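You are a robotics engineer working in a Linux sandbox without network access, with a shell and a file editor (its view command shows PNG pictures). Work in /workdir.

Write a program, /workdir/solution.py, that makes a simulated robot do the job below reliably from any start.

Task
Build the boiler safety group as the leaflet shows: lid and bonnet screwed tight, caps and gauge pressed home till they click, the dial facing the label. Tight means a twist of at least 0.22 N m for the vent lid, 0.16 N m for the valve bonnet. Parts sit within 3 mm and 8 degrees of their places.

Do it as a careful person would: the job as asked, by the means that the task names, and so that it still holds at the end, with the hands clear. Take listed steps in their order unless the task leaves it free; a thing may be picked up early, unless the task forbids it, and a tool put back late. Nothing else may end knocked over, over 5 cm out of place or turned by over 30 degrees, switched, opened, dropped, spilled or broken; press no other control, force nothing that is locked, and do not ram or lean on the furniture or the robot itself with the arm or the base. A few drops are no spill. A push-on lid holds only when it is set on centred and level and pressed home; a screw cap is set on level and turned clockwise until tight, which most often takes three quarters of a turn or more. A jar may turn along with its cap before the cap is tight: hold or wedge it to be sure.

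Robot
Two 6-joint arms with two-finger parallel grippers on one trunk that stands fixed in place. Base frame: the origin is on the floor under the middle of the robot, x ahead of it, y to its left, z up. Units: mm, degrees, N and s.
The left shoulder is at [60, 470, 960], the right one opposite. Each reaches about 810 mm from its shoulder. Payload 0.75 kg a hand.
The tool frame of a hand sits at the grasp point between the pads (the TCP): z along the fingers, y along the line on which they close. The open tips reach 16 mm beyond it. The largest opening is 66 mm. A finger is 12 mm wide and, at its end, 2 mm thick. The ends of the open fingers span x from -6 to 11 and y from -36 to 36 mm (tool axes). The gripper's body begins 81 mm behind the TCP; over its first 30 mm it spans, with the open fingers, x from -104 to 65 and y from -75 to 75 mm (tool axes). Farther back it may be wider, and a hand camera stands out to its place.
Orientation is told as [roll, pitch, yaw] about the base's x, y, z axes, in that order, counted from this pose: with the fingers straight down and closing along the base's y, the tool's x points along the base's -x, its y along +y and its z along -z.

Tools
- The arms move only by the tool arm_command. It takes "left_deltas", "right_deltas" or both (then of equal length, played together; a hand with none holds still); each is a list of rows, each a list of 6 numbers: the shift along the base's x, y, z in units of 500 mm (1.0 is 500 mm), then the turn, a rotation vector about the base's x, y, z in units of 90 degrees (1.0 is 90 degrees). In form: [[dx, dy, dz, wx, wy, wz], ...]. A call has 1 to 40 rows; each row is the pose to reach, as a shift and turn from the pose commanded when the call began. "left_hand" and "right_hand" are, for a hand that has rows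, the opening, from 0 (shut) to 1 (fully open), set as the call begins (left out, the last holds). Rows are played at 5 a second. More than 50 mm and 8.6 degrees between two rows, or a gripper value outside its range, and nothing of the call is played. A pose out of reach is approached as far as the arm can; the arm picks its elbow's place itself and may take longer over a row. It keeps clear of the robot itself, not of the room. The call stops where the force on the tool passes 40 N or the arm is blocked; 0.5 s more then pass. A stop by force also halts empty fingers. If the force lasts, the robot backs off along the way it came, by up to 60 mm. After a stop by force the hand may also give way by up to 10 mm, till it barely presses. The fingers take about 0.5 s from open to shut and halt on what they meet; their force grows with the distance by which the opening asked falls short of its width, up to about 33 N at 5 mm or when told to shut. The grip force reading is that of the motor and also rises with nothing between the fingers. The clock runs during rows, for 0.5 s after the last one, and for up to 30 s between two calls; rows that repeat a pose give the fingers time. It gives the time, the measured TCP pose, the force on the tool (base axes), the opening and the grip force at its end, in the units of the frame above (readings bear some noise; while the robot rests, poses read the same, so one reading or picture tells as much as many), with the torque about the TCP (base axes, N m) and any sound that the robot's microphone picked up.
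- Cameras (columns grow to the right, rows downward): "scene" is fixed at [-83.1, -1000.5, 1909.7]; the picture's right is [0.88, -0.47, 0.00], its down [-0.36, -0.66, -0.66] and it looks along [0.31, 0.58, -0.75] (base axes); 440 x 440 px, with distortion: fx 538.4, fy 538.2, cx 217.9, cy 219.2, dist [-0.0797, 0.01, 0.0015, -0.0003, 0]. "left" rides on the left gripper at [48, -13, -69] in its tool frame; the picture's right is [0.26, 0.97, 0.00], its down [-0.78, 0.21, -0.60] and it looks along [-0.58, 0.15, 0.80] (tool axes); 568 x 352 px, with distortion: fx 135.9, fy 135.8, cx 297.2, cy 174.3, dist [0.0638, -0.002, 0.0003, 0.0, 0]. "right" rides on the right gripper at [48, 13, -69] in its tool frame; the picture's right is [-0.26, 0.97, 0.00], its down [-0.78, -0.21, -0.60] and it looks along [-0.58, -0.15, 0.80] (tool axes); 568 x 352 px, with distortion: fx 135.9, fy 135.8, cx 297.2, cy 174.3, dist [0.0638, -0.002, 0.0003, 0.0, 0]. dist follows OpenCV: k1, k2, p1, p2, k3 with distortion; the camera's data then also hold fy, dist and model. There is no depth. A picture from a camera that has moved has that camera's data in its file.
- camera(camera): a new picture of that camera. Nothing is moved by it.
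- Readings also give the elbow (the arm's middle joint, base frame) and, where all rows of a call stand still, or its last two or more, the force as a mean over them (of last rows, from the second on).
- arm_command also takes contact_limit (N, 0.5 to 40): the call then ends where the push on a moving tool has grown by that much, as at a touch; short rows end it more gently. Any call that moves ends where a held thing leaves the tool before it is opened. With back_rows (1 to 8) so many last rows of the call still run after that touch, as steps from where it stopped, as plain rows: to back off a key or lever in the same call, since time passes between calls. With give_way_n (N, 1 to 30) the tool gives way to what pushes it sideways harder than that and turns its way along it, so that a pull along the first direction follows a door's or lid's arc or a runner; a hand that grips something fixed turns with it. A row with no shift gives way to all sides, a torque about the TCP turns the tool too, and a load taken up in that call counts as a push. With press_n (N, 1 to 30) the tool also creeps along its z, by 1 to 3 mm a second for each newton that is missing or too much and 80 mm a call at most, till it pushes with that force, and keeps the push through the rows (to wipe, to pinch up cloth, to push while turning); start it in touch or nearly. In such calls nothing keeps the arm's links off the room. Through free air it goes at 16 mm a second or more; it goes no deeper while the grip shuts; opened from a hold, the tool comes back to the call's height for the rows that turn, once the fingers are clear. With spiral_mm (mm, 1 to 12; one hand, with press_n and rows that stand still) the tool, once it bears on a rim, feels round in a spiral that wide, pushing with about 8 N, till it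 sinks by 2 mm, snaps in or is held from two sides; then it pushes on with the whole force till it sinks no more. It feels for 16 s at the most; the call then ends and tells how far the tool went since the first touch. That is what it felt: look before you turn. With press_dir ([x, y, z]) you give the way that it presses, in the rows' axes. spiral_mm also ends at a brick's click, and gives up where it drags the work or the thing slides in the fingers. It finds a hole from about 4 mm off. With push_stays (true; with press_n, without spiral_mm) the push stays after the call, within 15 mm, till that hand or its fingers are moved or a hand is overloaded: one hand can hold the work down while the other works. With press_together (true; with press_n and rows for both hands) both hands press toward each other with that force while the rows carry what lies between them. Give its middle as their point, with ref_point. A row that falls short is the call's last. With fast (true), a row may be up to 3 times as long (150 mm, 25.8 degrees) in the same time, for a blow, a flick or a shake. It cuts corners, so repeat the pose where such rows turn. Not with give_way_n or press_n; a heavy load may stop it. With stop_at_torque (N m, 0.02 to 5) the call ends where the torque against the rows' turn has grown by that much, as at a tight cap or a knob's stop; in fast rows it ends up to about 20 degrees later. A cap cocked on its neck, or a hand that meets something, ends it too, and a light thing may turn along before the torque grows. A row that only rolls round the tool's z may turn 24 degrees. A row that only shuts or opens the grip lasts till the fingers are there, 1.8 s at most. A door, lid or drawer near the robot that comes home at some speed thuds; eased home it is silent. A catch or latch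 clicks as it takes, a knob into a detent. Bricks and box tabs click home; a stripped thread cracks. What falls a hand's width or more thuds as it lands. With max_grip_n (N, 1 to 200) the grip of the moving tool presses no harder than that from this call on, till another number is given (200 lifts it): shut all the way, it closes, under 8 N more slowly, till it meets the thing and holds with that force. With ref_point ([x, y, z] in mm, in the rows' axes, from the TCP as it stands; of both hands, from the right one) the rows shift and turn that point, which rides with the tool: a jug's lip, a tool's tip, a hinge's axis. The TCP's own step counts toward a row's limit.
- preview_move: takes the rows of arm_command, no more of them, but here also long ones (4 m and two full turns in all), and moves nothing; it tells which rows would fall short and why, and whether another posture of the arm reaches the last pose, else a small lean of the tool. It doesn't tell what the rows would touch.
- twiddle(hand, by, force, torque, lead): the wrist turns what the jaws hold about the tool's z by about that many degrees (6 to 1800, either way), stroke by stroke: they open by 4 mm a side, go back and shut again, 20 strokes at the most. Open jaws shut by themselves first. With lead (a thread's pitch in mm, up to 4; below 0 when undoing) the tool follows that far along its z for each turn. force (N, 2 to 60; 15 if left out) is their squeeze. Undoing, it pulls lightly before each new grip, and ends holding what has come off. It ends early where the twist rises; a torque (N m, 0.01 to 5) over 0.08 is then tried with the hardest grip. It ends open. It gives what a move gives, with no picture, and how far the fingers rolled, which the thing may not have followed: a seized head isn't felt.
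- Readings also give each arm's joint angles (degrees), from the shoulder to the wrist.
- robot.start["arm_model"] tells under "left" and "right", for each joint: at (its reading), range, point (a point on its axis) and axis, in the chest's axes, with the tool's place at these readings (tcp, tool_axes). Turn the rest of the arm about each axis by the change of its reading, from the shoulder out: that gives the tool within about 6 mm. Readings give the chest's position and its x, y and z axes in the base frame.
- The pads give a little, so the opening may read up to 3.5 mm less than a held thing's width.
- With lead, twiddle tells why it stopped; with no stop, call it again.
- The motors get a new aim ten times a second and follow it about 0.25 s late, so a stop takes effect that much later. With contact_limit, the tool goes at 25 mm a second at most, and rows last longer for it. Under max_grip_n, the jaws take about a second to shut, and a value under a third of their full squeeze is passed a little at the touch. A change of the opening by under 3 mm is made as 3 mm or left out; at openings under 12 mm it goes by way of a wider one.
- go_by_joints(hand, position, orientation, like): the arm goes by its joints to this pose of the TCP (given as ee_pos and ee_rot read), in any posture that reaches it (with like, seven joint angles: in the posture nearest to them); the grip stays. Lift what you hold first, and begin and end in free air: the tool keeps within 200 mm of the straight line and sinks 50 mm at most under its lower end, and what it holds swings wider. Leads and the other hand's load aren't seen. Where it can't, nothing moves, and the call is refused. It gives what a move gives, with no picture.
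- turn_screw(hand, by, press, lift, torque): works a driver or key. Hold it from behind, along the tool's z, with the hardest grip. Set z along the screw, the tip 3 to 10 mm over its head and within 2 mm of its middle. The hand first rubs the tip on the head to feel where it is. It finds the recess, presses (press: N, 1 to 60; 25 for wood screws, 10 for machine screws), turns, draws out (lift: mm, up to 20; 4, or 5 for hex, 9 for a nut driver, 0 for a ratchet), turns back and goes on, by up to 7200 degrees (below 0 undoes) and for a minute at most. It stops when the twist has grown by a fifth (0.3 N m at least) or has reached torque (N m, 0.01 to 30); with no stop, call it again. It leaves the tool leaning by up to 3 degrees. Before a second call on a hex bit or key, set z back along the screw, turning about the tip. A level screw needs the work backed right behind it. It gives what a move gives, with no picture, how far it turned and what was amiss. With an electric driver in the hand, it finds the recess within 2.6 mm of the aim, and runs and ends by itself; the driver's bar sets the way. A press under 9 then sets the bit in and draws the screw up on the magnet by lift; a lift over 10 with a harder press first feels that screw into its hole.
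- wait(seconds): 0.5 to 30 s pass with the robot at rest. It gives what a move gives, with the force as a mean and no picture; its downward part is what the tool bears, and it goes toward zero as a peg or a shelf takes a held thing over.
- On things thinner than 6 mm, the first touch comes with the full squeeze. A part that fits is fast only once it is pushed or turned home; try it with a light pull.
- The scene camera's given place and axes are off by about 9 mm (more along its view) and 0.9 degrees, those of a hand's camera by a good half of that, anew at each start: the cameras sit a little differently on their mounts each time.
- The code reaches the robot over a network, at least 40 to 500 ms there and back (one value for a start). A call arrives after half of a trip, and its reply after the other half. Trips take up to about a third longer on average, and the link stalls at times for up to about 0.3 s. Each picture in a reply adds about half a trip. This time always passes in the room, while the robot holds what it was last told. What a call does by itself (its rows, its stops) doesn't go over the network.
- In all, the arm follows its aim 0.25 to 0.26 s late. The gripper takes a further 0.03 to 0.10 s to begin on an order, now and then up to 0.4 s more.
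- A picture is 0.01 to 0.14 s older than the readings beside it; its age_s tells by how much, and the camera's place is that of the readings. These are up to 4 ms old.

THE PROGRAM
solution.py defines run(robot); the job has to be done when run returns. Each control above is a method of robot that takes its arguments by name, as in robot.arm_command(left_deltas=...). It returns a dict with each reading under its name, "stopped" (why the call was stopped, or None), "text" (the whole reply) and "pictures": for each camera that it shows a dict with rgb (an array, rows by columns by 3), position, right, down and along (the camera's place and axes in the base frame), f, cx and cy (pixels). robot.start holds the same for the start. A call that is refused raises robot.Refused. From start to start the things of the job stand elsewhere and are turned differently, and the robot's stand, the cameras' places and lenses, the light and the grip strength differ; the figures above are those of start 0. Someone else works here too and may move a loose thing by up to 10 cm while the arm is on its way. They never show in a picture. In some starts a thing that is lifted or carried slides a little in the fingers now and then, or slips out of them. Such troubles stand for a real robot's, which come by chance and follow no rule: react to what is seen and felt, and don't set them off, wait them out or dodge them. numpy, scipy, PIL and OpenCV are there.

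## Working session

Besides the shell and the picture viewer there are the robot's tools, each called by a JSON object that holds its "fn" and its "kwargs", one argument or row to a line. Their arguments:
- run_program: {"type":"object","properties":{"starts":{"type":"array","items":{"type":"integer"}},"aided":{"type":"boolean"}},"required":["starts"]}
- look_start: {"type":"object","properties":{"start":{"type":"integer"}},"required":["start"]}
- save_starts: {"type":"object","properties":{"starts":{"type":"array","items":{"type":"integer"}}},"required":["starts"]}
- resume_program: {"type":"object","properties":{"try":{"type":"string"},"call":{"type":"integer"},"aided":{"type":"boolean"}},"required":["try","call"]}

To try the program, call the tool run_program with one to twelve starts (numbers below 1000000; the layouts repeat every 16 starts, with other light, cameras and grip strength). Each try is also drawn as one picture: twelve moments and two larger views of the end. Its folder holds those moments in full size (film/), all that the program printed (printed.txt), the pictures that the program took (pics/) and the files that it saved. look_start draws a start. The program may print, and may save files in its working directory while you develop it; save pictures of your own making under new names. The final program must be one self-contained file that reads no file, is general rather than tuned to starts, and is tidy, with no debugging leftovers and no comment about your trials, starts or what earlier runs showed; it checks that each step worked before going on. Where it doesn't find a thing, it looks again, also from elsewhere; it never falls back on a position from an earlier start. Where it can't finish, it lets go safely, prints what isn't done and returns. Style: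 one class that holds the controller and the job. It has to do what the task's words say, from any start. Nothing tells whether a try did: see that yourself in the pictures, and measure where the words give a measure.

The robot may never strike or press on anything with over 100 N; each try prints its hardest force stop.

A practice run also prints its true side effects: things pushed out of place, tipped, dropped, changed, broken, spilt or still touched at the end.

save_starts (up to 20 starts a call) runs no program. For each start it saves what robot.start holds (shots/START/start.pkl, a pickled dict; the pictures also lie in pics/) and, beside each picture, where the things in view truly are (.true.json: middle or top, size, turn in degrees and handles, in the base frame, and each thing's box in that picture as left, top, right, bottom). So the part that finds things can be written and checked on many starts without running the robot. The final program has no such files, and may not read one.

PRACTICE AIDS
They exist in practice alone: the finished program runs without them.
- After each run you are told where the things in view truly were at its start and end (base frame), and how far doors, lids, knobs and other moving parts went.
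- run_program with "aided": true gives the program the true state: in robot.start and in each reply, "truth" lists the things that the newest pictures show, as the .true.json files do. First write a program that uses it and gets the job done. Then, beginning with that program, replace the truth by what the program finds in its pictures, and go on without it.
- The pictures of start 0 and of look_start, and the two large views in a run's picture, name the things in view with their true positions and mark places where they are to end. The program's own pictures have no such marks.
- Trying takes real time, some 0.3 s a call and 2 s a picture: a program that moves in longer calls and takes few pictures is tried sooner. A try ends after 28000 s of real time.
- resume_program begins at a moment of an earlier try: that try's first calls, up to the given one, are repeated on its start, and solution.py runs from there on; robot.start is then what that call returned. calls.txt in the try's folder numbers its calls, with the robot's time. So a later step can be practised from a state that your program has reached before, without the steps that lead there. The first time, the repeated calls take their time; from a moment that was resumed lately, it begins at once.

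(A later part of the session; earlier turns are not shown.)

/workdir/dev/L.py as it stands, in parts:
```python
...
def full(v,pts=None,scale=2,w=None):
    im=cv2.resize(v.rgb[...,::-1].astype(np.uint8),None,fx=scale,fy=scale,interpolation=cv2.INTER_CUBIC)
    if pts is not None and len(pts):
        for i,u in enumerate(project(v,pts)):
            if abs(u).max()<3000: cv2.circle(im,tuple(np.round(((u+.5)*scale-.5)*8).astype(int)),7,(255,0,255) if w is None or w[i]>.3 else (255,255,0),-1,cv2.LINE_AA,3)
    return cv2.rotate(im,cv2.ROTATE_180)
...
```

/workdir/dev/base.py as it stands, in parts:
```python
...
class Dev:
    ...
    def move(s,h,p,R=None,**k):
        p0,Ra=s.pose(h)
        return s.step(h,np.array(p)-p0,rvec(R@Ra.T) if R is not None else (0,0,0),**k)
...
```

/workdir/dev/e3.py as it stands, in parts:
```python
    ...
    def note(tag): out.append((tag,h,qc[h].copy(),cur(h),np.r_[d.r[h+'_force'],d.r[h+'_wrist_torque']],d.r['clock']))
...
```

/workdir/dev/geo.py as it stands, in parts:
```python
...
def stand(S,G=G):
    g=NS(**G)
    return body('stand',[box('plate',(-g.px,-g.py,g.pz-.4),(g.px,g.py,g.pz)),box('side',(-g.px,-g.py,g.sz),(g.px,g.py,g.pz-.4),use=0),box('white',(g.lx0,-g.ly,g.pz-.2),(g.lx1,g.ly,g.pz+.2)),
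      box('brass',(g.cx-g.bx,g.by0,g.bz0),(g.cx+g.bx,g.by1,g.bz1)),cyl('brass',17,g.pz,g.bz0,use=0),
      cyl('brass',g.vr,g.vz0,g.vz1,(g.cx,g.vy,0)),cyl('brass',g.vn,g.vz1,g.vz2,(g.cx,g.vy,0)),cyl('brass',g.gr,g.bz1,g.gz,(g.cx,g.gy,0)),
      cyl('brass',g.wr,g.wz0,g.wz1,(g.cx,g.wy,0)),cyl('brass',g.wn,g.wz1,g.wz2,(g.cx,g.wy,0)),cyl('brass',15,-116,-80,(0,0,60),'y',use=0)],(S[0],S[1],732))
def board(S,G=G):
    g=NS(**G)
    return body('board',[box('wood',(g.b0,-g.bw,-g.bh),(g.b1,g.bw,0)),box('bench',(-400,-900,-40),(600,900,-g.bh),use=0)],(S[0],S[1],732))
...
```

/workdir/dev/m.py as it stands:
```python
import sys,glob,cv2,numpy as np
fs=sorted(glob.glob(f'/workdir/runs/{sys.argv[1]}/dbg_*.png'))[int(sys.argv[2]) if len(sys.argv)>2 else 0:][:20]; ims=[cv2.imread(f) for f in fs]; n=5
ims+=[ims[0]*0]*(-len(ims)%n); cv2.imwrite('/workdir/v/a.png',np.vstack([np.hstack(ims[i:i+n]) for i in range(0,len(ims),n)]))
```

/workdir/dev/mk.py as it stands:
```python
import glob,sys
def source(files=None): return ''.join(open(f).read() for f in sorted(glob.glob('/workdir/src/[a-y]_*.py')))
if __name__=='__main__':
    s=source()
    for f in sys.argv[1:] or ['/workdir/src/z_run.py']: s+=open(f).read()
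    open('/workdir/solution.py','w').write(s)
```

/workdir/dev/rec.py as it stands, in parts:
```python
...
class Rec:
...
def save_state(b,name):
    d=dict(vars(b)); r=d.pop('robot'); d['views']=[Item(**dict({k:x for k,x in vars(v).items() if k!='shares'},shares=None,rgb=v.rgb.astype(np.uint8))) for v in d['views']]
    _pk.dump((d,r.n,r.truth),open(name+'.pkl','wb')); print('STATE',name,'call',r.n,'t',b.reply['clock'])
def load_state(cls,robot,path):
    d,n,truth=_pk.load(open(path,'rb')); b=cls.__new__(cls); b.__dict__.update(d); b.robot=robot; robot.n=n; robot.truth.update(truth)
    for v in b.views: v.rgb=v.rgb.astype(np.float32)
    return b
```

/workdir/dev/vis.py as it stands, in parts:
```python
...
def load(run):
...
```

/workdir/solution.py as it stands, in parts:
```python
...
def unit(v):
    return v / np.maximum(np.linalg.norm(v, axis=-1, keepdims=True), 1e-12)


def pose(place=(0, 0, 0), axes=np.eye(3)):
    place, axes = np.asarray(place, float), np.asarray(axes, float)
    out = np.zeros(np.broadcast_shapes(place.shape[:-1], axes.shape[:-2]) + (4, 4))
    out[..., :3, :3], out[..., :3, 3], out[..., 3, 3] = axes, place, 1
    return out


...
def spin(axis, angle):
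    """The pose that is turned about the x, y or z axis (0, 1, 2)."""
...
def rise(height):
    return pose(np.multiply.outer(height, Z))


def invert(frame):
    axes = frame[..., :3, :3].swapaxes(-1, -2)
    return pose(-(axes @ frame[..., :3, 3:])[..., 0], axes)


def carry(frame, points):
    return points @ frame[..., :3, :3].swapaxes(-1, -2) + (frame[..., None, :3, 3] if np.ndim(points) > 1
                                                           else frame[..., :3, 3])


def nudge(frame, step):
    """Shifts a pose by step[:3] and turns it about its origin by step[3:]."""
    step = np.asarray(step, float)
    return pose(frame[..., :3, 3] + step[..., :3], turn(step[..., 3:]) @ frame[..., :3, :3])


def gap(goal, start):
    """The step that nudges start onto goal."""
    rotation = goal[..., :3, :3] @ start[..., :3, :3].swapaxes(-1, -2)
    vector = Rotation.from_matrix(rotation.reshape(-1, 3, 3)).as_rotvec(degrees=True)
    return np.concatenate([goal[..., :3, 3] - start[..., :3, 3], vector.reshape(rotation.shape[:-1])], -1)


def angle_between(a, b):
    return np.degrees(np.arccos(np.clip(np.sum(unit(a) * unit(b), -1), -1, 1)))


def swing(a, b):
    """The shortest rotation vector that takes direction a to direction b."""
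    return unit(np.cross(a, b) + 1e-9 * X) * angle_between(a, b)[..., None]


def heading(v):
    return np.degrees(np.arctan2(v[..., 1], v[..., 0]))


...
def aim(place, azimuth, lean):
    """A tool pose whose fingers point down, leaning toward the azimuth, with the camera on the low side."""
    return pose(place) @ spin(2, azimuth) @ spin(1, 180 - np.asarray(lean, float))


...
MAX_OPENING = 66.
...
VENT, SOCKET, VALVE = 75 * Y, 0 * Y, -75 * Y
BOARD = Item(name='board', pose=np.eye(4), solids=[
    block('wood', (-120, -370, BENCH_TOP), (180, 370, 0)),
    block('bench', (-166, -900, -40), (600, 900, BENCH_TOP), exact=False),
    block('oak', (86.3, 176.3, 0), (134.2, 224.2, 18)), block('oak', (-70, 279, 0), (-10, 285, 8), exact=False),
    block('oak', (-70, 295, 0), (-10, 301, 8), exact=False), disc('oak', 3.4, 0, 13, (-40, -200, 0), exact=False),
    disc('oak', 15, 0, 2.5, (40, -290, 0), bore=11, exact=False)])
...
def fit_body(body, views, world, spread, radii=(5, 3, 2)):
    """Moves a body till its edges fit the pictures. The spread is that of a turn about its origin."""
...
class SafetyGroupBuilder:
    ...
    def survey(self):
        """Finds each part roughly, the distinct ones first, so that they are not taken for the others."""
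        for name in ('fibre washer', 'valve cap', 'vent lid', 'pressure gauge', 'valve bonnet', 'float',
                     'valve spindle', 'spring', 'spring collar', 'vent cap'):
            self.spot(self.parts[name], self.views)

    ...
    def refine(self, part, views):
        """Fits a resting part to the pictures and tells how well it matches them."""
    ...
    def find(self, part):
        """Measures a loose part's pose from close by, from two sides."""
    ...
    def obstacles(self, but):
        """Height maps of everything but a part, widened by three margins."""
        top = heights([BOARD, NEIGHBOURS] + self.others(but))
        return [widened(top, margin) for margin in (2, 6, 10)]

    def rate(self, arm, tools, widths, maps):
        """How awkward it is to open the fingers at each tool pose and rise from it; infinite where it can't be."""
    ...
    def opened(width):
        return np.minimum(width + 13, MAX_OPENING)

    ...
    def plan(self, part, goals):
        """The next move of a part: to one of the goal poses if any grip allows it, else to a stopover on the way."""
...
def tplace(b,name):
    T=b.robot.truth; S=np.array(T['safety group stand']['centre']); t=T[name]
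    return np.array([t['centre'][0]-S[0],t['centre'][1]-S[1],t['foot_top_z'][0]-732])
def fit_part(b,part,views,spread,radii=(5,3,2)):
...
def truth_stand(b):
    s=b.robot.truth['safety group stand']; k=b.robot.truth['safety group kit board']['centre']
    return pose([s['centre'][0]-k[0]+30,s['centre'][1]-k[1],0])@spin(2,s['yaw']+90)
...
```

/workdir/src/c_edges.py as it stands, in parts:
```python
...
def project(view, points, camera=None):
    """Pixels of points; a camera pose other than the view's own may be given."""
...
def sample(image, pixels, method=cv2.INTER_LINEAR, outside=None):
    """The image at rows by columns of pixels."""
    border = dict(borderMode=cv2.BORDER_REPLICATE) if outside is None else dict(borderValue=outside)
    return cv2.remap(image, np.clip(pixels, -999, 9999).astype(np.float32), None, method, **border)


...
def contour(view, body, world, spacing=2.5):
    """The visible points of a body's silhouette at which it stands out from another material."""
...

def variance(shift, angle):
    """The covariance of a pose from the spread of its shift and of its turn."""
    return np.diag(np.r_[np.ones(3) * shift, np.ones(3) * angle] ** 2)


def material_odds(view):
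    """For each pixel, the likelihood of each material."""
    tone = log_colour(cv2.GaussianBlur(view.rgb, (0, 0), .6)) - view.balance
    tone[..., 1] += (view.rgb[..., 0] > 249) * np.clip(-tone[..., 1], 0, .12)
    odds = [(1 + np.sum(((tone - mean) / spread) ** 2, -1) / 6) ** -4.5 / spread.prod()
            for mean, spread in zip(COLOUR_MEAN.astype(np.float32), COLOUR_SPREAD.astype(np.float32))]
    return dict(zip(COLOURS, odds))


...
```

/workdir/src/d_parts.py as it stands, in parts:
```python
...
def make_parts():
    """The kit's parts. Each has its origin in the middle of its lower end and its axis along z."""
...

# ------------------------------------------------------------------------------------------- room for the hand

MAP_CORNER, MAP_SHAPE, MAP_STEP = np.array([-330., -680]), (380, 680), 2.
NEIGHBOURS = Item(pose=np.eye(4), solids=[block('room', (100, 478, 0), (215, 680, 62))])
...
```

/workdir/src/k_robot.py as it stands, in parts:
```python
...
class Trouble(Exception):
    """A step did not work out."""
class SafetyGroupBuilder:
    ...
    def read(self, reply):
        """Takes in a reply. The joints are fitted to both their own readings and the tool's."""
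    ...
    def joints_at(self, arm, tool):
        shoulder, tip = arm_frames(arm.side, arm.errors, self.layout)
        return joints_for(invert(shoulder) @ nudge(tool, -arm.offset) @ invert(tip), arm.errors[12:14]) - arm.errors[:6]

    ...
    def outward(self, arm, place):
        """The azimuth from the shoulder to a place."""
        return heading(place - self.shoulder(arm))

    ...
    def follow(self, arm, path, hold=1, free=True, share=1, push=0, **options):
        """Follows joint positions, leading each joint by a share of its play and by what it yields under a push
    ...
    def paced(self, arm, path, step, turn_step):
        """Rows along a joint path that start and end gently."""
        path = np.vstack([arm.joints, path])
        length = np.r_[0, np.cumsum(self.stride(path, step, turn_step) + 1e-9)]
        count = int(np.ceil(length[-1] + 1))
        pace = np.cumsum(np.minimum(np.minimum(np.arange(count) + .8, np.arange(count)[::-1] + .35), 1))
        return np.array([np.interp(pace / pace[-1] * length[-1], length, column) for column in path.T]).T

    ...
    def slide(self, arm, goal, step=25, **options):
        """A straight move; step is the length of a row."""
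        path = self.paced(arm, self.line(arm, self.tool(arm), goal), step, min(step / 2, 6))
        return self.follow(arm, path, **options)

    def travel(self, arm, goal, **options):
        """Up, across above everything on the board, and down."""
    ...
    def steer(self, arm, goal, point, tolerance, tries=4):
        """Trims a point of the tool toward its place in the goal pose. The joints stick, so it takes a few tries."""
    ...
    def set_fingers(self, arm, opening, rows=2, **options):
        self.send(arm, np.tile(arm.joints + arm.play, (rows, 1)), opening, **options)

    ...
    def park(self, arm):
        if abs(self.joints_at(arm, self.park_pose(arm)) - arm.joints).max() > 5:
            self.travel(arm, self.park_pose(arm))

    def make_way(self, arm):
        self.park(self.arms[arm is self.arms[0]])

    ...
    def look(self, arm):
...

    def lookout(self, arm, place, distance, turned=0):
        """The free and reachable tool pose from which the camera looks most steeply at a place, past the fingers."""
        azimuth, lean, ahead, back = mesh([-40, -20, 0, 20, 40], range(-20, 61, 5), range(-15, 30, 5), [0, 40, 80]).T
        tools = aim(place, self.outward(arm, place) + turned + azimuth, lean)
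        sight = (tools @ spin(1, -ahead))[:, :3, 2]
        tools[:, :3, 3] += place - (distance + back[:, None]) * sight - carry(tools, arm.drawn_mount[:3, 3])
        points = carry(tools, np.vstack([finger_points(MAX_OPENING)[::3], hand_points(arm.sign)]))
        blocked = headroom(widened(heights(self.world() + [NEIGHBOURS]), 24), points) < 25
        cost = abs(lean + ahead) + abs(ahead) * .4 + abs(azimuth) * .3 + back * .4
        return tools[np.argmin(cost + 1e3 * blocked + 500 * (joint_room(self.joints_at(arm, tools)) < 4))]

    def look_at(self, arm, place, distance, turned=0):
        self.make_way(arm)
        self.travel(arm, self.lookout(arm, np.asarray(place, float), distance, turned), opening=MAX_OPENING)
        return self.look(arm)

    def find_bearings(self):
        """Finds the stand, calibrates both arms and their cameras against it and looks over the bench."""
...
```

View /workdir/start0/pics/000_scene.png

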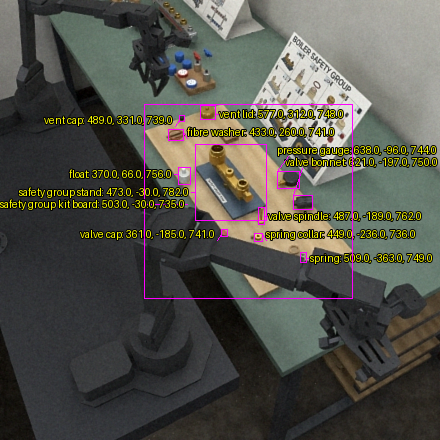

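```bash
cd /workdir/src; python - <<'E'
import re
s=open('k_robot.py').read()
s=s.replace('''    def lookout(self, arm, place, distance, turned=0):
        """The free and reachable tool pose from which the camera looks most steeply at a place, past the fingers."""''','''    def lookout(self, arm, place, distance, turned=0, slant=0):
        """A free and reachable tool pose from which the camera looks past the fingers at a place, at about that slant."""''')
s=s.replace("cost = abs(lean + ahead) +","cost = abs(lean + ahead - slant) +")
s=s.replace('''    def look_at(self, arm, place, distance, turned=0):
        self.make_way(arm)
        self.travel(arm, self.lookout(arm, np.asarray(place, float), distance, turned), opening=MAX_OPENING)''','''    def look_at(self, arm, place, distance, turned=0, slant=0):
        self.make_way(arm)
        self.travel(arm, self.lookout(arm, np.asarray(place, float), distance, turned, slant), opening=MAX_OPENING)''')
open('k_robot.py','w').write(s)
s=open('c_edges.py').read() if 'def variance' in open('c_edges.py').read() else None
s=s.replace('''def material_odds(view):''','''def hinged(spread, axes, lever):
    """A covariance that is told in other axes and about a pivot; the lever leads from there to the pose."""
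    change = np.kron(np.eye(2), axes)
    change[:3, 3:] = np.radians(np.cross(axes.T, lever).T)
    return change @ spread @ change.T


def material_odds(view):''')
open('c_edges.py','w').write(s)
E
cat > n_job.py <<'E'

    # ------------------------------------------------------------------------------------------ handling parts

    @staticmethod
    def way_out(tool):
        """The steepest way up that runs along the pads."""
        return unit(Z - tool[2, 1] * tool[:3, 1])

    def take(self, part, move):
        """Grips a part as planned, after a last look at it, and lifts it."""
        arm, part.pose = move.arm, move.start
        goal = part.pose @ invert(move.grip)
        away = self.way_out(goal)
        self.make_way(arm)
        self.travel(arm, pose(40 * away) @ goal, opening=self.opened(move.width), max_grip_n=part.squeeze)
        view = self.look(arm)
        score = self.refine(part, [view])
        self.note('take', part, arm.side, 'w', move.width, 'cost %.0f' % move.cost, 'lean %.0f' % angle_between(goal[:3, 2], -Z), move.final, 'score %.2f' % score, gap(part.pose, move.start)[:3], views=[view])
        if score < .3:
            raise Trouble(f'the {part.name} is no longer where it was')
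        goal = part.pose @ invert(move.grip)
        if not self.slide(arm, pose(6 * away) @ goal, step=10, contact_limit=20):
            raise Trouble(f'the hand met something on its way to the {part.name}')
        self.steer(arm, pose(6 * away) @ goal, 0 * Z, 1, 3)
        self.steer(arm, goal, 0 * Z, 1.3, 3)
        before = self.tool(arm)
        self.set_fingers(arm, 0, rows=6)
        self.note('shut', part, gap(before, goal)[:3], gap(self.tool(arm), before)[:3], arm.opening)
        if not -5 < arm.opening - move.width < 3:
            self.set_fingers(arm, self.opened(move.width))
            raise Trouble(f'the fingers missed the {part.name}')
        tool, held = self.tool(arm), invert(move.grip)
        grip = invert(tool) @ part.pose @ held
        grip = nudge(grip, np.r_[-grip[1, 3] * Y, swing(grip[:3, 1], Y)])
        arm.load, part.grip, part.width = part, grip @ move.grip, move.width
        self.slide(arm, rise(30) @ tool, step=10)

    def holding(self, arm):
        return arm.load is not None and arm.opening > max(arm.load.width - 6, 2.5)

    def check_load(self, arm):
        """Measures how the part sits in the fingers. It is taken to have slid only if that fits clearly better."""
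        if not self.holding(arm):
            raise Trouble(f'the {arm.load.name} slipped out of the fingers')
        view, part = self.look(arm), arm.load
        tool, world, fits = self.tool(arm), self.world(), []
        start = part.pose
        for shift, angle, radii in ((.7, 1.2, (3, 2, 2)), (5, 10, (16, 11, 7, 4, 3, 2, 2))):
            part.pose = start
            spread = hinged(variance([shift, .3, shift], [.5, angle, .5]), tool[:3, :3], start[:3, 3] - tool[:3, 3])
            fits.append(fit_body(part, [view], world, spread, radii))
        fit = fits[int(fits[1].support > fits[0].support + .08)]
        part.pose, part.grip = fit.pose, invert(tool) @ fit.pose
        self.note('load', part, *[(gap(invert(tool) @ f.pose, invert(tool) @ start)[[0, 2, 4]], round(f.support, 2), f.count) for f in fits], views=[view])

    def foot(self, arm):
        """Where the held part's lower end is, seen from the stand."""
        return (invert(self.stand.pose) @ self.tool(arm) @ arm.load.grip)[:3, 3]

    def bring(self, arm, frame):
        """Carries the held part to a pose in free air."""
        self.travel(arm, rise(22) @ frame @ invert(arm.load.grip))
        self.check_load(arm)
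        self.slide(arm, frame @ invert(arm.load.grip), step=8)

    def let_go(self, arm):
        part, tool = arm.load, self.tool(arm)
        part.pose, part.grip, arm.load = tool @ part.grip, None, None
        self.set_fingers(arm, self.opened(part.width), rows=3)
        self.slide(arm, pose(45 * self.way_out(tool)) @ tool, step=12)

    def set_down(self, arm, frame):
        """Leaves the held part on the board."""
        part = arm.load
        self.bring(arm, rise(6) @ frame)
        self.slide(arm, rise(-4) @ frame @ invert(part.grip), step=3, free=False)
        self.let_go(arm)
        part.pose = rise(frame[2, 3] - part.pose[2, 3]) @ pose(part.pose[:3, 3], frame[:3, :3])

    def upright(self, arm, place, yaw):
        """The tool pose that has the held part upright at a place on the stand."""
        return self.stand.pose @ pose(place) @ spin(2, yaw) @ invert(arm.load.grip)

    def enter(self, arm, site, height, yaw):
        """Lowers the held part till its foot has passed a mouth at that height. Where it catches, it tries beside."""
        tip = arm.load.grip[:3, 3]
        for count, aside in enumerate(PECKS):
            above = site + aside + (height + 4) * Z
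            self.slide(arm, self.upright(arm, above, yaw), step=6)
            if count % 3 == 0:
                self.check_load(arm)
            goal, tip = self.upright(arm, above, yaw), arm.load.grip[:3, 3]
            self.steer(arm, goal, tip, .7)
            was = self.foot(arm)
            self.slide(arm, rise(-13) @ goal, step=3, free=False)
            self.note('peck', arm.load, count, was - site, self.foot(arm) - site, arm.force.round())
            if self.foot(arm)[2] < height - 3:
                return
        raise Trouble(f'the {arm.load.name} does not go in')

    def push_down(self, arm, force, **options):
        """Pushes straight down from where the tool is."""
        joints = self.joints_at(arm, rise(-1) @ self.tool(arm))
        self.follow(arm, joints[None], hold=4, free=False, push=force, **options)

    def press_home(self, arm, forces):
        """Pushes harder and harder till a click is heard."""
        clicks = self.clicks
        for force in forces:
            self.push_down(arm, force)
            self.note('press', arm.load, force, self.foot(arm), arm.force.round(), self.clicks - clicks)
            if self.clicks > clicks:
                break
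        self.follow(arm, arm.joints[None], free=False)
        self.stand_pushed = True
        return self.clicks > clicks

    def measure_seat(self, part, arm):
        """Looks at a part on the stand from the side; gives its shift and tilt from its seat and how well it shows."""
        seat = self.stand.pose @ part.home
        part.pose = seat
        view = self.look_at(arm, carry(seat, .7 * part.height * Z), 130, slant=50)
        seat, world, fits = self.stand.pose @ part.home, self.world(), []
        for height in (0, 4, 9):
            part.pose = rise(height) @ seat
            fits.append(fit_body(part, [view], world, variance([.5, .5, 3], [2, 2, 5]), (4, 3, 2, 2)))
        fit = max(fits, key=lambda fit: fit.support)
        part.pose = fit.pose
        self.note('seat', part, *[(gap(f.pose, seat)[2].round(1), round(f.support, 2), f.count) for f in fits], gap(fit.pose, seat), views=[view])
        return gap(fit.pose, seat), fit.support

    # ------------------------------------------------------------------------------------------------ screwing

    @staticmethod
    def on_arc(place, azimuth, lean):
        return aim(place, azimuth, lean) @ pose((-2.4, 0, -6))

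    def widest_arc(self, part, place, width):
        """The arm, the lean and the azimuths between which a cap can be turned farthest in one stroke."""
        maps, arcs = self.obstacles(part), []
        for arm in self.arms:
            azimuths = self.outward(arm, place) + np.arange(150, -151, -5.)
            for lean in range(0, 50, 5):
                free = self.rate(arm, self.on_arc(place, azimuths, lean), np.full(len(azimuths), width), maps) < 14
                for first, last in np.flatnonzero(np.diff(np.r_[0, free, 0])).reshape(-1, 2):
                    arcs.append((min(5 * (last - first), 140) - .8 * lean, arm, lean, azimuths[first:last][:29]))
        if not arcs:
            raise Trouble(f'no hand has room to turn the {part.name}')
        return max(arcs, key=lambda arc: arc[0])[1:]

    def stroke(self, arm, place, azimuths, lean, **options):
        """Moves the tool round a place. Returns whether it came through and how far it turned clockwise."""
        start = self.tool(arm)
        path = self.joints_at(arm, self.on_arc(carry(self.stand.pose, place), azimuths, lean))
        done = self.follow(arm, self.paced(arm, path, 20, 6), **options)
        return done, -gap(self.tool(arm), start)[5]
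E
cat >> d_parts.py <<'E'
E
python - <<'E'
s=open('/workdir/src/d_parts.py').read()
s=s.replace('''

# ------------------------------------------------------------------------------------------- room for the hand''','''

# The leaflet's order: each part's site, and the height of its foot where it passes a mouth and where it ends.
STEPS = (('float', VENT, 100.5, 60), ('fibre washer', VENT, 100.5, 88), ('vent lid', VENT, 100.5, 91),
         ('vent cap', VENT, 123, 114), ('valve spindle', VALVE, 90, 66), ('spring', VALVE, 126, 72),
         ('spring collar', VALVE, 126, 106), ('valve bonnet', VALVE, 126, 78), ('valve cap', VALVE, 130, 120),
         ('pressure gauge', SOCKET, 72, 60))
PECKS = np.array([[0, 0, 0], [0, 0, 0], [1.2, 0, 0], [-1.2, 0, 0], [0, 1.2, 0], [0, -1.2, 0], [0, 0, 0], [1.5, 1.5, 0],
                  [-1.5, -1.5, 0], [1.5, -1.5, 0], [-1.5, 1.5, 0], [0, 0, 0]])


# ------------------------------------------------------------------------------------------- room for the hand''')
open('/workdir/src/d_parts.py','w').write(s)
E
cd /workdir/dev; cat > dbg.py <<'E'

def _fmt(a):
    if isinstance(a,np.ndarray): return '['+' '.join('%.1f'%v for v in a.ravel())+']'
    if isinstance(a,(tuple,list)): return '('+' '.join(map(_fmt,a))+')'
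    if isinstance(a,float): return '%.4g'%a
    return str(a)
def _shot(b,v,part,name,half=50):
    P=carry(part.pose,part.height/2*Z); e=v.camera[:3,3]; z=unit(P-e); x=unit(np.cross(z,Z)); y=np.cross(z,x); D=np.linalg.norm(P-e); n=300
    g=np.linspace(-half,half,n); im=sample(v.rgb.astype(np.uint8),project(v,P+g[None,:,None]*x+g[:,None,None]*y),cv2.INTER_CUBIC,0)[...,::-1].copy()
    w=[BOARD,b.stand]+[p for p in b.parts.values() if p.pose is not None]
    for body,c in ((part,(255,0,255)),(b.stand,(255,255,0))):
        r=contour(v,body,w,3).point-e; u=np.c_[r@x,r@y]/(r@z)[:,None]*D
        for a in (u+half)/(2*half)*(n-1):
            if abs(a).max()<5000: cv2.circle(im,tuple(np.round(a*8).astype(int)),6,c,-1,cv2.LINE_AA,3)
    for th,c in ((3,(0,0,0)),(1,(255,255,255))): cv2.putText(im,name,(3,14),0,.45,c,th)
    b.robot.shots=getattr(b.robot,'__dict__').get('shots',0)+1
    cv2.imwrite('dbg_%04d_%03d.png'%(b.robot.n,b.robot.shots),im)
def _truth(b,part):
    T=b.robot.truth
    if part is None or part.name not in T or part.pose is None: return ''
    t=T[part.name]; k=T['safety group kit board']['centre']; f=part.pose if part.grip is None else [b.tool(a)@part.grip for a in b.arms if a.load is part][0]
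    h=carry(f,part.hull); m=(h.max(0)+h.min(0))/2; c=np.array(t['centre'])-[k[0]-30,k[1],732]
    return ' |T '+_fmt(c)+' err '+_fmt(m-c)+' foot %.1f tilt %s/%.0f'%(t['foot_top_z'][0]-732,t['tilt'],angle_between(f[:3,2],Z))
def _note(self,tag,part,*a,views=()):
    with open('notes.txt','a') as f: print(self.robot.n,'%.0f'%self.reply['clock'],tag,part.name.split()[-1] if part else '',*map(_fmt,a),_truth(self,part),*[l for l in self.reply['text'].split('\n') if l.startswith(('heard','stopped'))],file=f)
    for v in views: _shot(self,v,part,f'{self.robot.n} {tag} {part.name}')
SafetyGroupBuilder.note=_note
def extra(b): return [l for l in b.reply['text'].split('\n') if not l.startswith(('left','right','chest','clock'))]
def fresh(b):
    new={p.name:p for p in make_parts()}
    for n,p in b.parts.items():
        for k in ('solids','grips','hull','size','squeeze','tilts','area','height'): setattr(p,k,getattr(new[n],k))
        for k,v in vars(new[n]).items(): vars(p).setdefault(k,v)
    return b
E
cat > y1.py <<'E'

def deliver(b,name,site,mouth,home,zs):
    part=b.parts[name]; part.home=pose(site+home*Z)
    goals=b.stand.pose@pose(site+np.repeat(zs,36)[:,None]*Z)@spin(2,np.tile(np.arange(0,360,10.),len(zs)))
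    while 1:
        b.find(part); t0=_tm.process_time(); m=b.plan(part,goals); b.note('plan',part,'%.1f s'%(_tm.process_time()-t0)); b.take(part,m)
        if m.final: break
        b.set_down(m.arm,m.end)
    end=invert(b.stand.pose)@m.end; yaw=heading(end[:3,0]); b.bring(m.arm,b.stand.pose@pose(site+(mouth+8)*Z)@spin(2,yaw)); b.enter(m.arm,site,mouth,yaw)
    return part,m.arm,yaw,end[2,3]
def run(robot):
    r=Rec(robot); b=SafetyGroupBuilder(r); b.find_bearings(); b.survey(); save_state(b,'s1')
    for k,zs in ((4,[67]),(5,[76,82,88]),(6,[107])):
        name,site,mouth,home=STEPS[k]; part,arm,yaw,z=deliver(b,name,site,mouth,home,zs)
        b.slide(arm,b.upright(arm,site+(z-1)*Z,yaw),step=4,free=False); b.note('down',part,z,b.foot(arm)-site,arm.force.round()); b.check_load(arm); b.let_go(arm); b.measure_seat(part,arm); part.seat=part.home; save_state(b,'s%d'%k)
    b.park(arm)
E
python mk.py rec.py dbg.py y1.py; python -c "import ast;ast.parse(open('/workdir/solution.py').read())"
```

```text
(no output)
```

{"fn": "run_program", "kwargs": {
  "starts": [0,3,11],
  "aided": true
}}

```text
start 0: the program ran to its end; ended at 240 s after 118 calls; force stops 0; side effects: none; picture: runs/028_start0/film.png
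truly, at the start (base frame, mm): float middle [370.0, 66.0, 756.0], turned -63.0 degrees; fibre washer middle [433.0, 260.0, 741.0], turned -90.0 degrees; valve spindle middle [487.0, -189.0, 762.0], turned 68.0 degrees; spring middle [509.0, -363.0, 749.0], turned -57.0 degrees; spring collar middle [449.0, -236.0, 736.0], turned -134.0 degrees; vent lid middle [577.0, 312.0, 748.0], turned -179.0 degrees; vent cap middle [489.0, 331.0, 739.0], turned 165.0 degrees; valve bonnet middle [621.0, -197.0, 750.0], turned 157.0 degrees; valve cap middle [361.0, -185.0, 741.0], turned -112.0 degrees; pressure gauge middle [638.0, -96.0, 744.0], turned 93.0 degrees; safety group stand middle [473.0, -30.0, 782.0], turned -90.0 degrees; safety group kit board middle [503.0, -30.0, 735.0], turned -90.0 degrees
truly, at the end (base frame, mm): float middle [370.0, 66.0, 756.0], turned -63.0 degrees; fibre washer middle [433.0, 260.0, 741.0], turned -90.0 degrees; valve spindle middle [472.0, -105.0, 828.0], turned 49.0 degrees; spring middle [472.0, -105.0, 821.0], turned 51.0 degrees; spring collar middle [473.0, -105.0, 842.0], turned 126.0 degrees; vent lid middle [577.0, 312.0, 748.0], turned -179.0 degrees; vent cap middle [489.0, 331.0, 739.0], turned 165.0 degrees; valve bonnet middle [615.0, -211.0, 750.0], turned -118.0 degrees; valve cap middle [361.0, -185.0, 741.0], turned -112.0 degrees; pressure gauge middle [638.0, -96.0, 744.0], turned 93.0 degrees; blue thermometer middle [598.0, 474.0, 743.0], turned -90.0 degrees; red thermometer middle [598.0, 546.0, 743.0], turned -90.0 degrees; air vent middle [660.0, 474.0, 762.0], turned -90.0 degrees; square parts block middle [629.0, 510.0, 733.0], turned -90.0 degrees; blue valve cap middle [583.0, 615.0, 735.0],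 turned -90.0 degrees; air vent middle [660.0, 546.0, 762.0], turned -90.0 degrees
STATE s1 call 40 t 72.8
STATE s4 call 65 t 131.5
STATE s5 call 91 t 185.0
STATE s6 call 117 t 235.5

start 3: the program ran to its end; ended at 268 s after 145 calls; force stops 0; side effects: none; picture: runs/028_start3/film.png
truly, at the start (base frame, mm): float middle [498.0, 466.0, 744.0], turned -93.0 degrees; fibre washer middle [383.0, 360.0, 741.0], turned -90.0 degrees; valve spindle middle [344.0, -176.0, 762.0], turned -107.0 degrees; spring middle [348.0, -13.0, 749.0], turned -90.0 degrees; spring collar middle [313.0, -115.0, 736.0], turned 55.0 degrees; vent lid middle [578.0, 158.0, 748.0], turned 161.0 degrees; vent cap middle [494.0, 268.0, 739.0], turned 46.0 degrees; valve bonnet middle [558.0, 54.0, 750.0], turned 93.0 degrees; valve cap middle [444.0, -173.0, 741.0], turned -72.0 degrees; pressure gauge middle [565.0, 411.0, 744.0], turned 113.0 degrees; safety group stand middle [423.0, 70.0, 782.0], turned -90.0 degrees; safety group kit board middle [453.0, 70.0, 735.0], turned -90.0 degrees; leaflet middle [730.0, 132.0, 853.0], turned -89.0 degrees
truly, at the end (base frame, mm): float middle [498.0, 466.0, 744.0], turned -93.0 degrees; fibre washer middle [383.0, 360.0, 741.0], turned -90.0 degrees; valve spindle middle [432.0, 2.0, 829.0], turned 11.0 degrees; spring middle [426.0, -4.0, 834.0], turned -81.0 degrees; spring collar middle [322.0, -60.0, 736.0], turned -67.0 degrees; vent lid middle [578.0, 158.0, 748.0], turned 161.0 degrees; vent cap middle [494.0, 268.0, 739.0], turned 46.0 degrees; valve bonnet middle [555.0, 54.0, 750.0], turned 162.0 degrees; valve cap middle [444.0, -173.0, 741.0], turned -72.0 degrees; pressure gauge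 middle [565.0, 411.0, 744.0], turned 113.0 degrees; blue thermometer middle [548.0, 574.0, 743.0], turned -90.0 degrees; air vent middle [610.0, 574.0, 762.0], turned -90.0 degrees; red thermometer middle [548.0, 646.0, 743.0], turned -90.0 degrees; square parts block middle [579.0, 610.0, 733.0], turned -90.0 degrees; air vent middle [610.0, 646.0, 762.0], turned -90.0 degrees
STATE s1 call 44 t 71.6
STATE s4 call 96 t 175.1
STATE s5 call 118 t 218.7
STATE s6 call 144 t 264.5

start 11: the program crashed; ended at 399 s after 223 calls; force stops 0; side effects: none; picture: runs/028_start11/film.png
truly, at the start (base frame, mm): float middle [473.0, 259.0, 756.0], turned 105.0 degrees; fibre washer middle [533.0, 310.0, 741.0], turned -90.0 degrees; valve spindle middle [458.0, -281.0, 762.0], turned 94.0 degrees; spring middle [644.0, -341.0, 749.0], turned 52.0 degrees; spring collar middle [488.0, -79.0, 736.0], turned 59.0 degrees; vent lid middle [691.0, 344.0, 748.0], turned -55.0 degrees; vent cap middle [619.0, 303.0, 739.0], turned 126.0 degrees; valve bonnet middle [705.0, -204.0, 750.0], turned -11.0 degrees; valve cap middle [434.0, -153.0, 729.0], turned -60.0 degrees; pressure gauge middle [719.0, 210.0, 768.0], turned 59.0 degrees; safety group stand middle [573.0, 20.0, 782.0], turned -90.0 degrees; safety group kit board middle [603.0, 20.0, 735.0], turned -90.0 degrees
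truly, at the end (base frame, mm): float middle [473.0, 259.0, 756.0], turned 105.0 degrees; fibre washer middle [533.0, 310.0, 741.0], turned -90.0 degrees; valve spindle middle [573.0, -55.0, 828.0], turned -163.0 degrees; spring middle [644.0, -341.0, 749.0], turned 52.0 degrees; spring collar middle [488.0, -79.0, 736.0], turned 59.0 degrees; vent lid middle [691.0, 344.0, 748.0], turned -55.0 degrees; vent cap middle [619.0, 303.0, 739.0], turned 126.0 degrees; valve bonnet middle [702.0, -222.0, 750.0], turned -96.0 degrees; valve cap middle [434.0, -153.0, 729.0], turned -60.0 degrees; pressure gauge middle [719.0, 210.0, 768.0], turned 59.0 degrees; blue thermometer middle [698.0, 524.0, 743.0], turned -90.0 degrees; red thermometer middle [698.0, 596.0, 743.0], turned -90.0 degrees; square parts block middle [729.0, 560.0, 733.0], turned -90.0 degrees; air vent middle [760.0, 524.0, 762.0], turned -90.0 degrees; blue valve cap middle [683.0, 665.0, 735.0], turned -90.0 degrees; air vent middle [760.0, 596.0, 762.0], turned -90.0 degrees
STATE s1 call 40 t 64.7
STATE s4 call 70 t 131.1
Traceback (most recent call last):
  File "solution.py", line 1475, in run
    name,site,mouth,home=STEPS[k]; part,arm,yaw,z=deliver(b,name,site,mouth,home,zs)
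                                                  ~~~~~~~^^^^^^^^^^^^^^^^^^^^^^^^^^^
  File "solution.py", line 1467, in deliver
    b.find(part); t0=_tm.process_time(); m=b.plan(part,goals); b.note('plan',part,'%.1f s'%(_tm.process_time()-t0)); b.take(part,m)
    ~~~~~~^^^^^^
  File "solution.py", line 1135, in find
    self.search(part, place, mistakes)
    ~~~~~~~~~~~^^^^^^^^^^^^^^^^^^^^^^^
  File "solution.py", line 1119, in search
    raise Trouble(f'the {part.name} is nowhere to be seen')
<run_path>.Trouble: the spring is nowhere to be seen
```

```bash
cd /workdir/runs; cut -c1-210 028_start0/notes.txt; echo; cut -c1-210 028_start3/notes.txt; echo; cut -c1-150 028_start11/notes.txt | tail -8; cd ../dev; python m.py 028_start3
```

```text
44 94 find spindle (0.79 0.77)  |T [14.0 -159.0 30.0] err [-0.3 -0.8 -0.3] foot 0.0 tilt 0/0
44 94 plan spindle 0.4 s  |T [14.0 -159.0 30.0] err [-0.3 -0.8 -0.3] foot 0.0 tilt 0/0
46 98 take spindle right w 6 cost 0 lean 10 True score 0.82 [0.6 0.1 -0.1]  |T [14.0 -159.0 30.0] err [0.3 -0.7 -0.4] foot 0.0 tilt 0/0
50 108 shut spindle [-0.8 0.5 -0.5] [0.6 -0.3 0.1] 5  |T [14.0 -159.0 30.0] err [0.3 -0.7 -0.4] foot 0.0 tilt 1/0
53 112 load spindle ([-0.7 -0.1 -0.6] 0.83 51) ([-0.6 -0.3 -0.7] 0.82 53)  |T [0.0 -74.0 150.0] err [1.1 -0.4 0.2] foot 120.0 tilt 1/1
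56 116 load spindle ([-0.1 0.0 -0.0] 0.85 29) ([-0.3 0.3 0.1] 0.86 28)  |T [0.0 -75.0 124.0] err [1.0 -0.4 -0.3] foot 94.0 tilt 0/0
59 122 peck spindle 0 [-0.4 0.2 93.7] [0.3 0.2 81.9] [-1.0 -0.0 1.0]  |T [0.0 -75.0 112.0] err [0.3 0.1 -0.3] foot 82.0 tilt 1/0
60 124 down spindle 67 [0.3 0.1 66.1] [1.0 0.0 2.0]  |T [0.0 -75.0 96.0] err [0.3 0.1 -0.1] foot 66.0 tilt 1/0
61 124 load spindle ([0.0 0.0 0.0] 0 0) ([0.0 0.0 0.0] 0 0)  |T [0.0 -75.0 96.0] err [0.5 -0.0 -0.1] foot 66.0 tilt 1/0
65 132 seat spindle (-0.5 0.97 42) (0.1 0.95 42) (8.9 0.62 60) [-0.0 0.1 -0.5 -0.9 0.2 0.0]  |T [-1.0 -75.0 96.0] err [1.0 0.2 -0.7] foot 66.0 tilt 0/1
69 140 find spring (0.53 0.52)  |T [36.0 -333.0 17.0] err [0.2 -0.6 -1.2] foot 0.0 tilt 0/0
69 140 plan spring 0.7 s  |T [36.0 -333.0 17.0] err [0.2 -0.6 -1.2] foot 0.0 tilt 0/0
71 147 take spring right w 14.6 cost 6 lean 10 True score 0.62 [-1.7 -2.1 -0.1]  |T [36.0 -333.0 17.0] err [-1.5 -2.7 -1.2] foot 0.0 tilt 0/0
74 155 shut spring [0.8 0.2 1.6] [-0.9 -0.5 -2.2] 14  |T [34.0 -332.0 17.0] err [0.5 -3.7 -1.2] foot 0.0 tilt 0/0
77 161 load spring ([2.2 -0.5 1.6] 0.84 71) ([2.5 -1.9 -0.1] 0.87 74)  |T [-1.0 -72.0 176.0] err [1.0 -0.7 -0.9] foot 159.0 tilt 0/2
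80 166 load spring ([-0.1 -0.2 -0.4] 0.81 67) ([0.1 -1.5 -2.8] 0.88 67)  |T [-1.0 -74.0 147.0] err [0.9 -0.2 -0.6] foot 130.0 tilt 1/0
85 174 peck spring 0 [2.1 0.3 129.9] [0.3 1.1 117.4] [1.0 0.0 2.0]  |T [-1.0 -74.0 135.0] err [1.3 0.2 -0.6] foot 118.0 tilt 1/0
86 177 down spring 76 [0.3 -0.2 76.4] [2.0 0.0 2.0]  |T [-1.0 -75.0 94.0] err [1.3 -0.1 -0.6] foot 77.0 tilt 1/0
87 177 load spring ([0.0 -0.0 -0.1] 0.24 40) ([-3.5 -2.7 -11.0] 0.54 51)  |T [-1.0 -75.0 94.0] err [0.8 -0.5 2.5] foot 77.0 tilt 1/11
91 185 seat spring (0.7 0.33 53) (1 0.39 55) (12.8 0.3 87) [-0.1 -0.0 1.0 -0.3 -1.0 -0.0]  |T [-1.0 -75.0 89.0] err [0.7 0.0 1.0] foot 72.0 tilt 0/1
95 194 find collar (0.84 0.82)  |T [-24.0 -206.0 4.0] err [0.1 -0.6 0.4] foot 0.0 tilt 0/0
95 194 plan collar 0.3 s  |T [-24.0 -206.0 4.0] err [0.1 -0.6 0.4] foot 0.0 tilt 0/0
97 200 take collar right w 18.8 cost 7 lean 10 True score 0.80 [-0.2 0.1 0.1]  |T [-24.0 -206.0 4.0] err [-0.1 -0.5 0.5] foot 0.0 tilt 0/0
103 212 shut collar [0.6 0.2 -0.8] [-1.6 -0.2 -0.5] 18  |T [-24.0 -205.0 4.0] err [-0.1 -1.5 0.5] foot 0.0 tilt 0/0
106 218 load collar ([0.6 -0.3 0.2] 0.98 46) ([0.8 -0.6 -0.2] 0.99 46)  |T [0.0 -75.0 161.0] err [0.8 0.3 0.6] foot 156.0 tilt 0/0
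109 222 load collar ([0.1 -0.2 0.1] 0.98 37) ([0.2 -0.4 0.5] 0.98 37)  |T [0.0 -74.0 135.0] err [0.0 -0.2 0.5] foot 130.0 tilt 0/0
111 226 peck collar 0 [-0.4 0.3 130.3] [0.4 -0.9 117.2] [1.0 1.0 2.0]  |T [0.0 -76.0 121.0] err [0.4 0.1 0.7] foot 117.0 tilt 0/0
112 228 down collar 107 [0.2 -0.3 106.8] [1.0 0.0 2.0]  |T [0.0 -75.0 111.0] err [0.2 -0.3 0.3] foot 106.0 tilt 0/0
113 228 load collar ([-0.0 -0.0 0.1] 0.85 28) ([0.3 -0.4 2.5] 0.86 27)  |T [0.0 -75.0 110.0] err [0.2 0.0 1.1] foot 106.0 tilt 0/0
117 236 seat collar (0.7 0.88 47) (0.8 0.88 47) (0.8 0.85 48) [-0.3 0.1 0.8 0.0 -0.6 -0.0]  |T [0.0 -75.0 110.0] err [-0.3 0.1 1.3] foot 106.0 tilt 0/1

48 96 find spindle (0.84 0.82)  |T [-79.0 -246.0 30.0] err [-0.4 0.0 -0.3] foot 0.0 tilt 0/0
48 96 plan spindle 0.5 s  |T [-79.0 -246.0 30.0] err [-0.4 0.0 -0.3] foot 0.0 tilt 0/0
50 103 take spindle right w 6 cost 0 lean 15 True score 0.80 [-0.0 -1.0 -0.2]  |T [-79.0 -246.0 30.0] err [-0.4 -1.0 -0.5] foot 0.0 tilt 0/0
53 110 shut spindle [-0.6 -0.9 0.3] [0.5 -1.1 -1.3] 4.9  |T [-78.0 -246.0 30.0] err [-1.4 -1.0 -0.5] foot 0.0 tilt 0/0
56 116 load spindle ([-1.2 -0.0 -0.4] 0.8 60) ([-1.7 0.9 2.6] 0.9 57)  |T [2.0 -75.0 150.0] err [1.6 1.5 -0.8] foot 120.0 tilt 0/3
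59 120 load spindle ([0.1 0.4 -0.2] 0.96 26) ([-0.6 0.7 -1.2] 0.95 28)  |T [-2.0 -78.0 122.0] err [2.6 2.5 -1.2] foot 91.0 tilt 2/0
62 125 peck spindle 0 [-0.1 -0.5 93.1] [0.8 2.5 89.0] [-1.0 -2.0 6.0]  |T [-2.0 -76.0 120.0] err [2.8 3.5 -1.2] foot 89.0 tilt 2/1
65 130 peck spindle 1 [-0.7 -0.2 94.5] [3.8 3.5 88.4] [-0.0 -0.0 5.0]  |T [0.0 -75.0 119.0] err [3.8 3.5 -0.9] foot 88.0 tilt 6/1
68 135 peck spindle 2 [1.7 0.3 93.1] [2.8 2.4 88.4] [1.0 1.0 6.0]  |T [-1.0 -77.0 119.0] err [3.8 4.3 -0.9] foot 88.0 tilt 11/1
70 137 load spindle ([-0.1 -0.1 -0.1] 0.76 34) ([2.6 -1.9 4.9] 0.85 23)  |T [-6.0 -80.0 127.0] err [1.8 0.6 -1.1] foot 95.0 tilt 10/5
72 141 peck spindle 3 [-1.6 -0.0 95.3] [3.6 3.6 89.1] [4.0 4.0 2.0]  |T [0.0 -75.0 119.0] err [3.5 3.6 -0.2] foot 88.0 tilt 10/1
78 149 peck spindle 4 [0.8 2.3 96.3] [4.2 4.2 88.8] [1.0 1.0 6.0]  |T [0.0 -75.0 119.0] err [4.1 4.2 -0.5] foot 87.0 tilt 15/1
84 158 peck spindle 5 [-0.4 -1.9 90.0] [1.2 1.0 89.1] [-0.0 -1.0 7.0]  |T [-3.0 -78.0 120.0] err [4.2 4.0 -1.1] foot 88.0 tilt 16/1
86 159 load spindle ([1.6 -0.1 1.3] 0.8 41) ([2.1 -0.8 4.4] 0.83 38)  |T [-5.0 -79.0 127.0] err [3.1 2.3 -2.4] foot 95.0 tilt 15/1
90 166 peck spindle 6 [-0.0 -0.1 93.1] [4.1 3.9 86.4] [4.0 5.0 8.0]  |T [0.0 -75.0 119.0] err [4.1 3.9 -2.9] foot 87.0 tilt 24/1
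91 168 down spindle 67 [5.4 5.3 76.7] [3.0 3.0 8.0]  |T [3.0 -72.0 117.0] err [2.3 2.2 -10.7] foot 86.0 tilt 33/2
92 168 load spindle ([0.7 -0.3 0.4] 0.78 13) ([4.7 -1.7 4.1] 0.83 14)  |T [3.0 -72.0 117.0] err [2.1 0.8 -11.9] foot 86.0 tilt 33/2
96 175 seat spindle (-1.2 0.75 38) (4.2 0.8 41) (9 0.78 41) [-0.0 0.3 4.2 0.7 3.7 -0.0]  |T [16.0 -59.0 98.0] err [-15.8 -15.8 1.7] foot 74.0 tilt 67/4
100 183 find spring (0.49 0.47)  |T [-75.0 -83.0 17.0] err [-0.0 0.3 -1.1] foot 0.0 tilt 0/0
100 183 plan spring 0.7 s  |T [-75.0 -83.0 17.0] err [-0.0 0.3 -1.1] foot 0.0 tilt 0/0
102 190 take spring right w 14.6 cost 7 lean 20 True score 0.67 [0.7 -1.1 -0.2]  |T [-75.0 -83.0 17.0] err [0.6 -0.4 -1.3] foot 0.0 tilt 0/1
105 197 shut spring [-0.6 0.8 1.9] [0.3 0.3 -1.1] 14.1  |T [-75.0 -82.0 17.0] err [0.6 -1.4 -1.3] foot 0.0 tilt 0/1
108 201 load spring ([-1.5 -0.6 -0.9] 0.57 61) ([-1.4 -1.7 -2.9] 0.6 60)  |T [0.0 -75.0 174.0] err [2.2 0.3 -0.3] foot 157.0 tilt 1/1
111 205 load spring ([0.3 -0.7 0.7] 0.62 57) ([0.6 -1.1 2.4] 0.63 58)  |T [-2.0 -76.0 146.0] err [2.2 0.7 0.2] foot 129.0 tilt 1/1
112 208 peck spring 0 [-0.1 -0.4 129.2] [0.2 -0.5 118.2] [-0.0 -0.0 0.0]  |T [-2.0 -76.0 135.0] err [2.2 0.4 0.2] foot 117.0 tilt 1/0
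113 211 down spring 82 [1.5 0.0 87.9] [-1.0 -3.0 8.0]  |T [-1.0 -76.0 105.0] err [2.4 1.0 -0.1] foot 87.0 tilt 10/1
114 211 load spring ([1.4 -0.7 1.4] 0.45 58) ([3.7 -5.9 7.5] 0.47 63)  |T [-1.0 -76.0 105.0] err [1.4 -0.1 -0.6] foot 86.0 tilt 11/1
118 219 seat spring (-1.2 0.3 50) (3.4 0.34 54) (7.8 0.32 65) [-0.2 0.2 3.4 -0.1 0.7 -0.0]  |T [2.0 -73.0 102.0] err [-2.0 -1.7 -9.6] foot 83.0 tilt 26/1
122 226 find collar (0.81 0.79)  |T [-110.0 -185.0 4.0] err [-0.4 -0.6 2.6] foot 0.0 tilt 0/2
122 226 plan collar 0.4 s  |T [-110.0 -185.0 4.0] err [-0.4 -0.6 2.6] foot 0.0 tilt 0/2
124 231 take collar right w 18.8 cost 5 lean 13 True score 0.76 [0.1 -0.1 -1.3]  |T [-110.0 -185.0 4.0] err [-0.3 -0.7 1.3] foot 0.0 tilt 0/2
127 238 shut collar [0.0 0.0 1.2] [0.5 0.7 -0.0] 18.2  |T [-109.0 -184.0 5.0] err [-1.3 -1.7 0.3] foot 0.0 tilt 0/2
130 244 load collar ([-1.3 -0.5 -0.7] 0.75 38) ([-1.3 -0.7 -0.1] 0.75 38)  |T [1.0 -76.0 157.0] err [0.1 -0.3 1.7] foot 152.0 tilt 2/0
133 248 load collar ([-0.0 -0.0 -0.1] 0.86 33) ([-0.3 0.3 -1.8] 0.86 34)  |T [1.0 -76.0 134.0] err [0.1 0.3 1.3] foot 129.0 tilt 2/0
138 255 peck collar 0 [0.1 0.1 129.9] [1.4 2.9 120.2] [0.0 0.0 6.0]  |T [1.0 -73.0 124.0] err [0.4 0.9 0.7] foot 118.0 tilt 7/1
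139 257 down collar 107 [4.4 2.9 114.7] [-1.0 0.0 9.0]  |T [3.0 -74.0 123.0] err [1.4 1.9 -3.8] foot 115.0 tilt 16/1
140 257 load collar ([-1.8 -1.2 -1.2] 0.34 30) ([-1.0 -4.7 -9.3] 0.67 33)  |T [3.0 -74.0 123.0] err [0.9 0.3 0.5] foot 115.0 tilt 16/11
144 264 seat collar (-0.2 0.01 48) (5.1 0.01 53) (8.1 0.02 51) [-0.0 -0.0 8.1 -0.0 0.0 0.0]  |T [-101.0 -130.0 4.0] err [101.0 55.0 114.6] foot 0.0 tilt 0/0

56 110 load spindle ([-2.5 -0.3 -1.6] 0.8 68) ([-1.8 -3.0 0.0] 0.85 65)  |T [1.0 -75.0 152.0] err [2.4 1.3 -0.7] foot 122.0 tilt 2/2
59 114 load spindle ([-0.3 -0.0 0.0] 0.88 57) ([-0.0 -1.0 2.5] 0.91 58)  |T [-1.0 -76.0 127.0] err [2.0 1.5 -0.9] foot 97.0 tilt 1/0
64 122 peck spindle 0 [-0.1 -0.1 93.6] [1.7 2.2 80.8] [3.0 2.0 2.0]  |T [-2.0 -76.0 112.0] err [3.6 3.2 -1.4] foot 82.0 tilt 3/1
65 124 down spindle 67 [1.9 1.6 66.0] [-0.0 0.0 1.0]  |T [-2.0 -76.0 97.0] err [3.9 2.6 -1.2] foot 67.0 tilt 4/1
66 124 load spindle ([0.0 0.0 0.0] 0 0) ([0.0 0.0 0.0] 0 0)  |T [-2.0 -76.0 97.0] err [4.0 1.9 -1.6] foot 67.0 tilt 4/1
70 131 seat spindle (-0.9 0.85 41) (-0.4 0.83 41) (8.9 0.58 56) [0.1 0.0 -0.9 -0.9 1.2 -0.0]  |T [0.0 -75.0 96.0] err [0.2 0.1 -1.2] foot 66.0 tilt 0/
74 140 find spring (0.36)  |T [71.0 -361.0 17.0] err [2.3 -1.2 -3.2] foot 0.0 tilt 0/9
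136 252 find spring (0.02 0.27)  |T [71.0 -361.0 17.0] err [2.1 1.9 -3.1] foot 0.0 tilt 0/4
```

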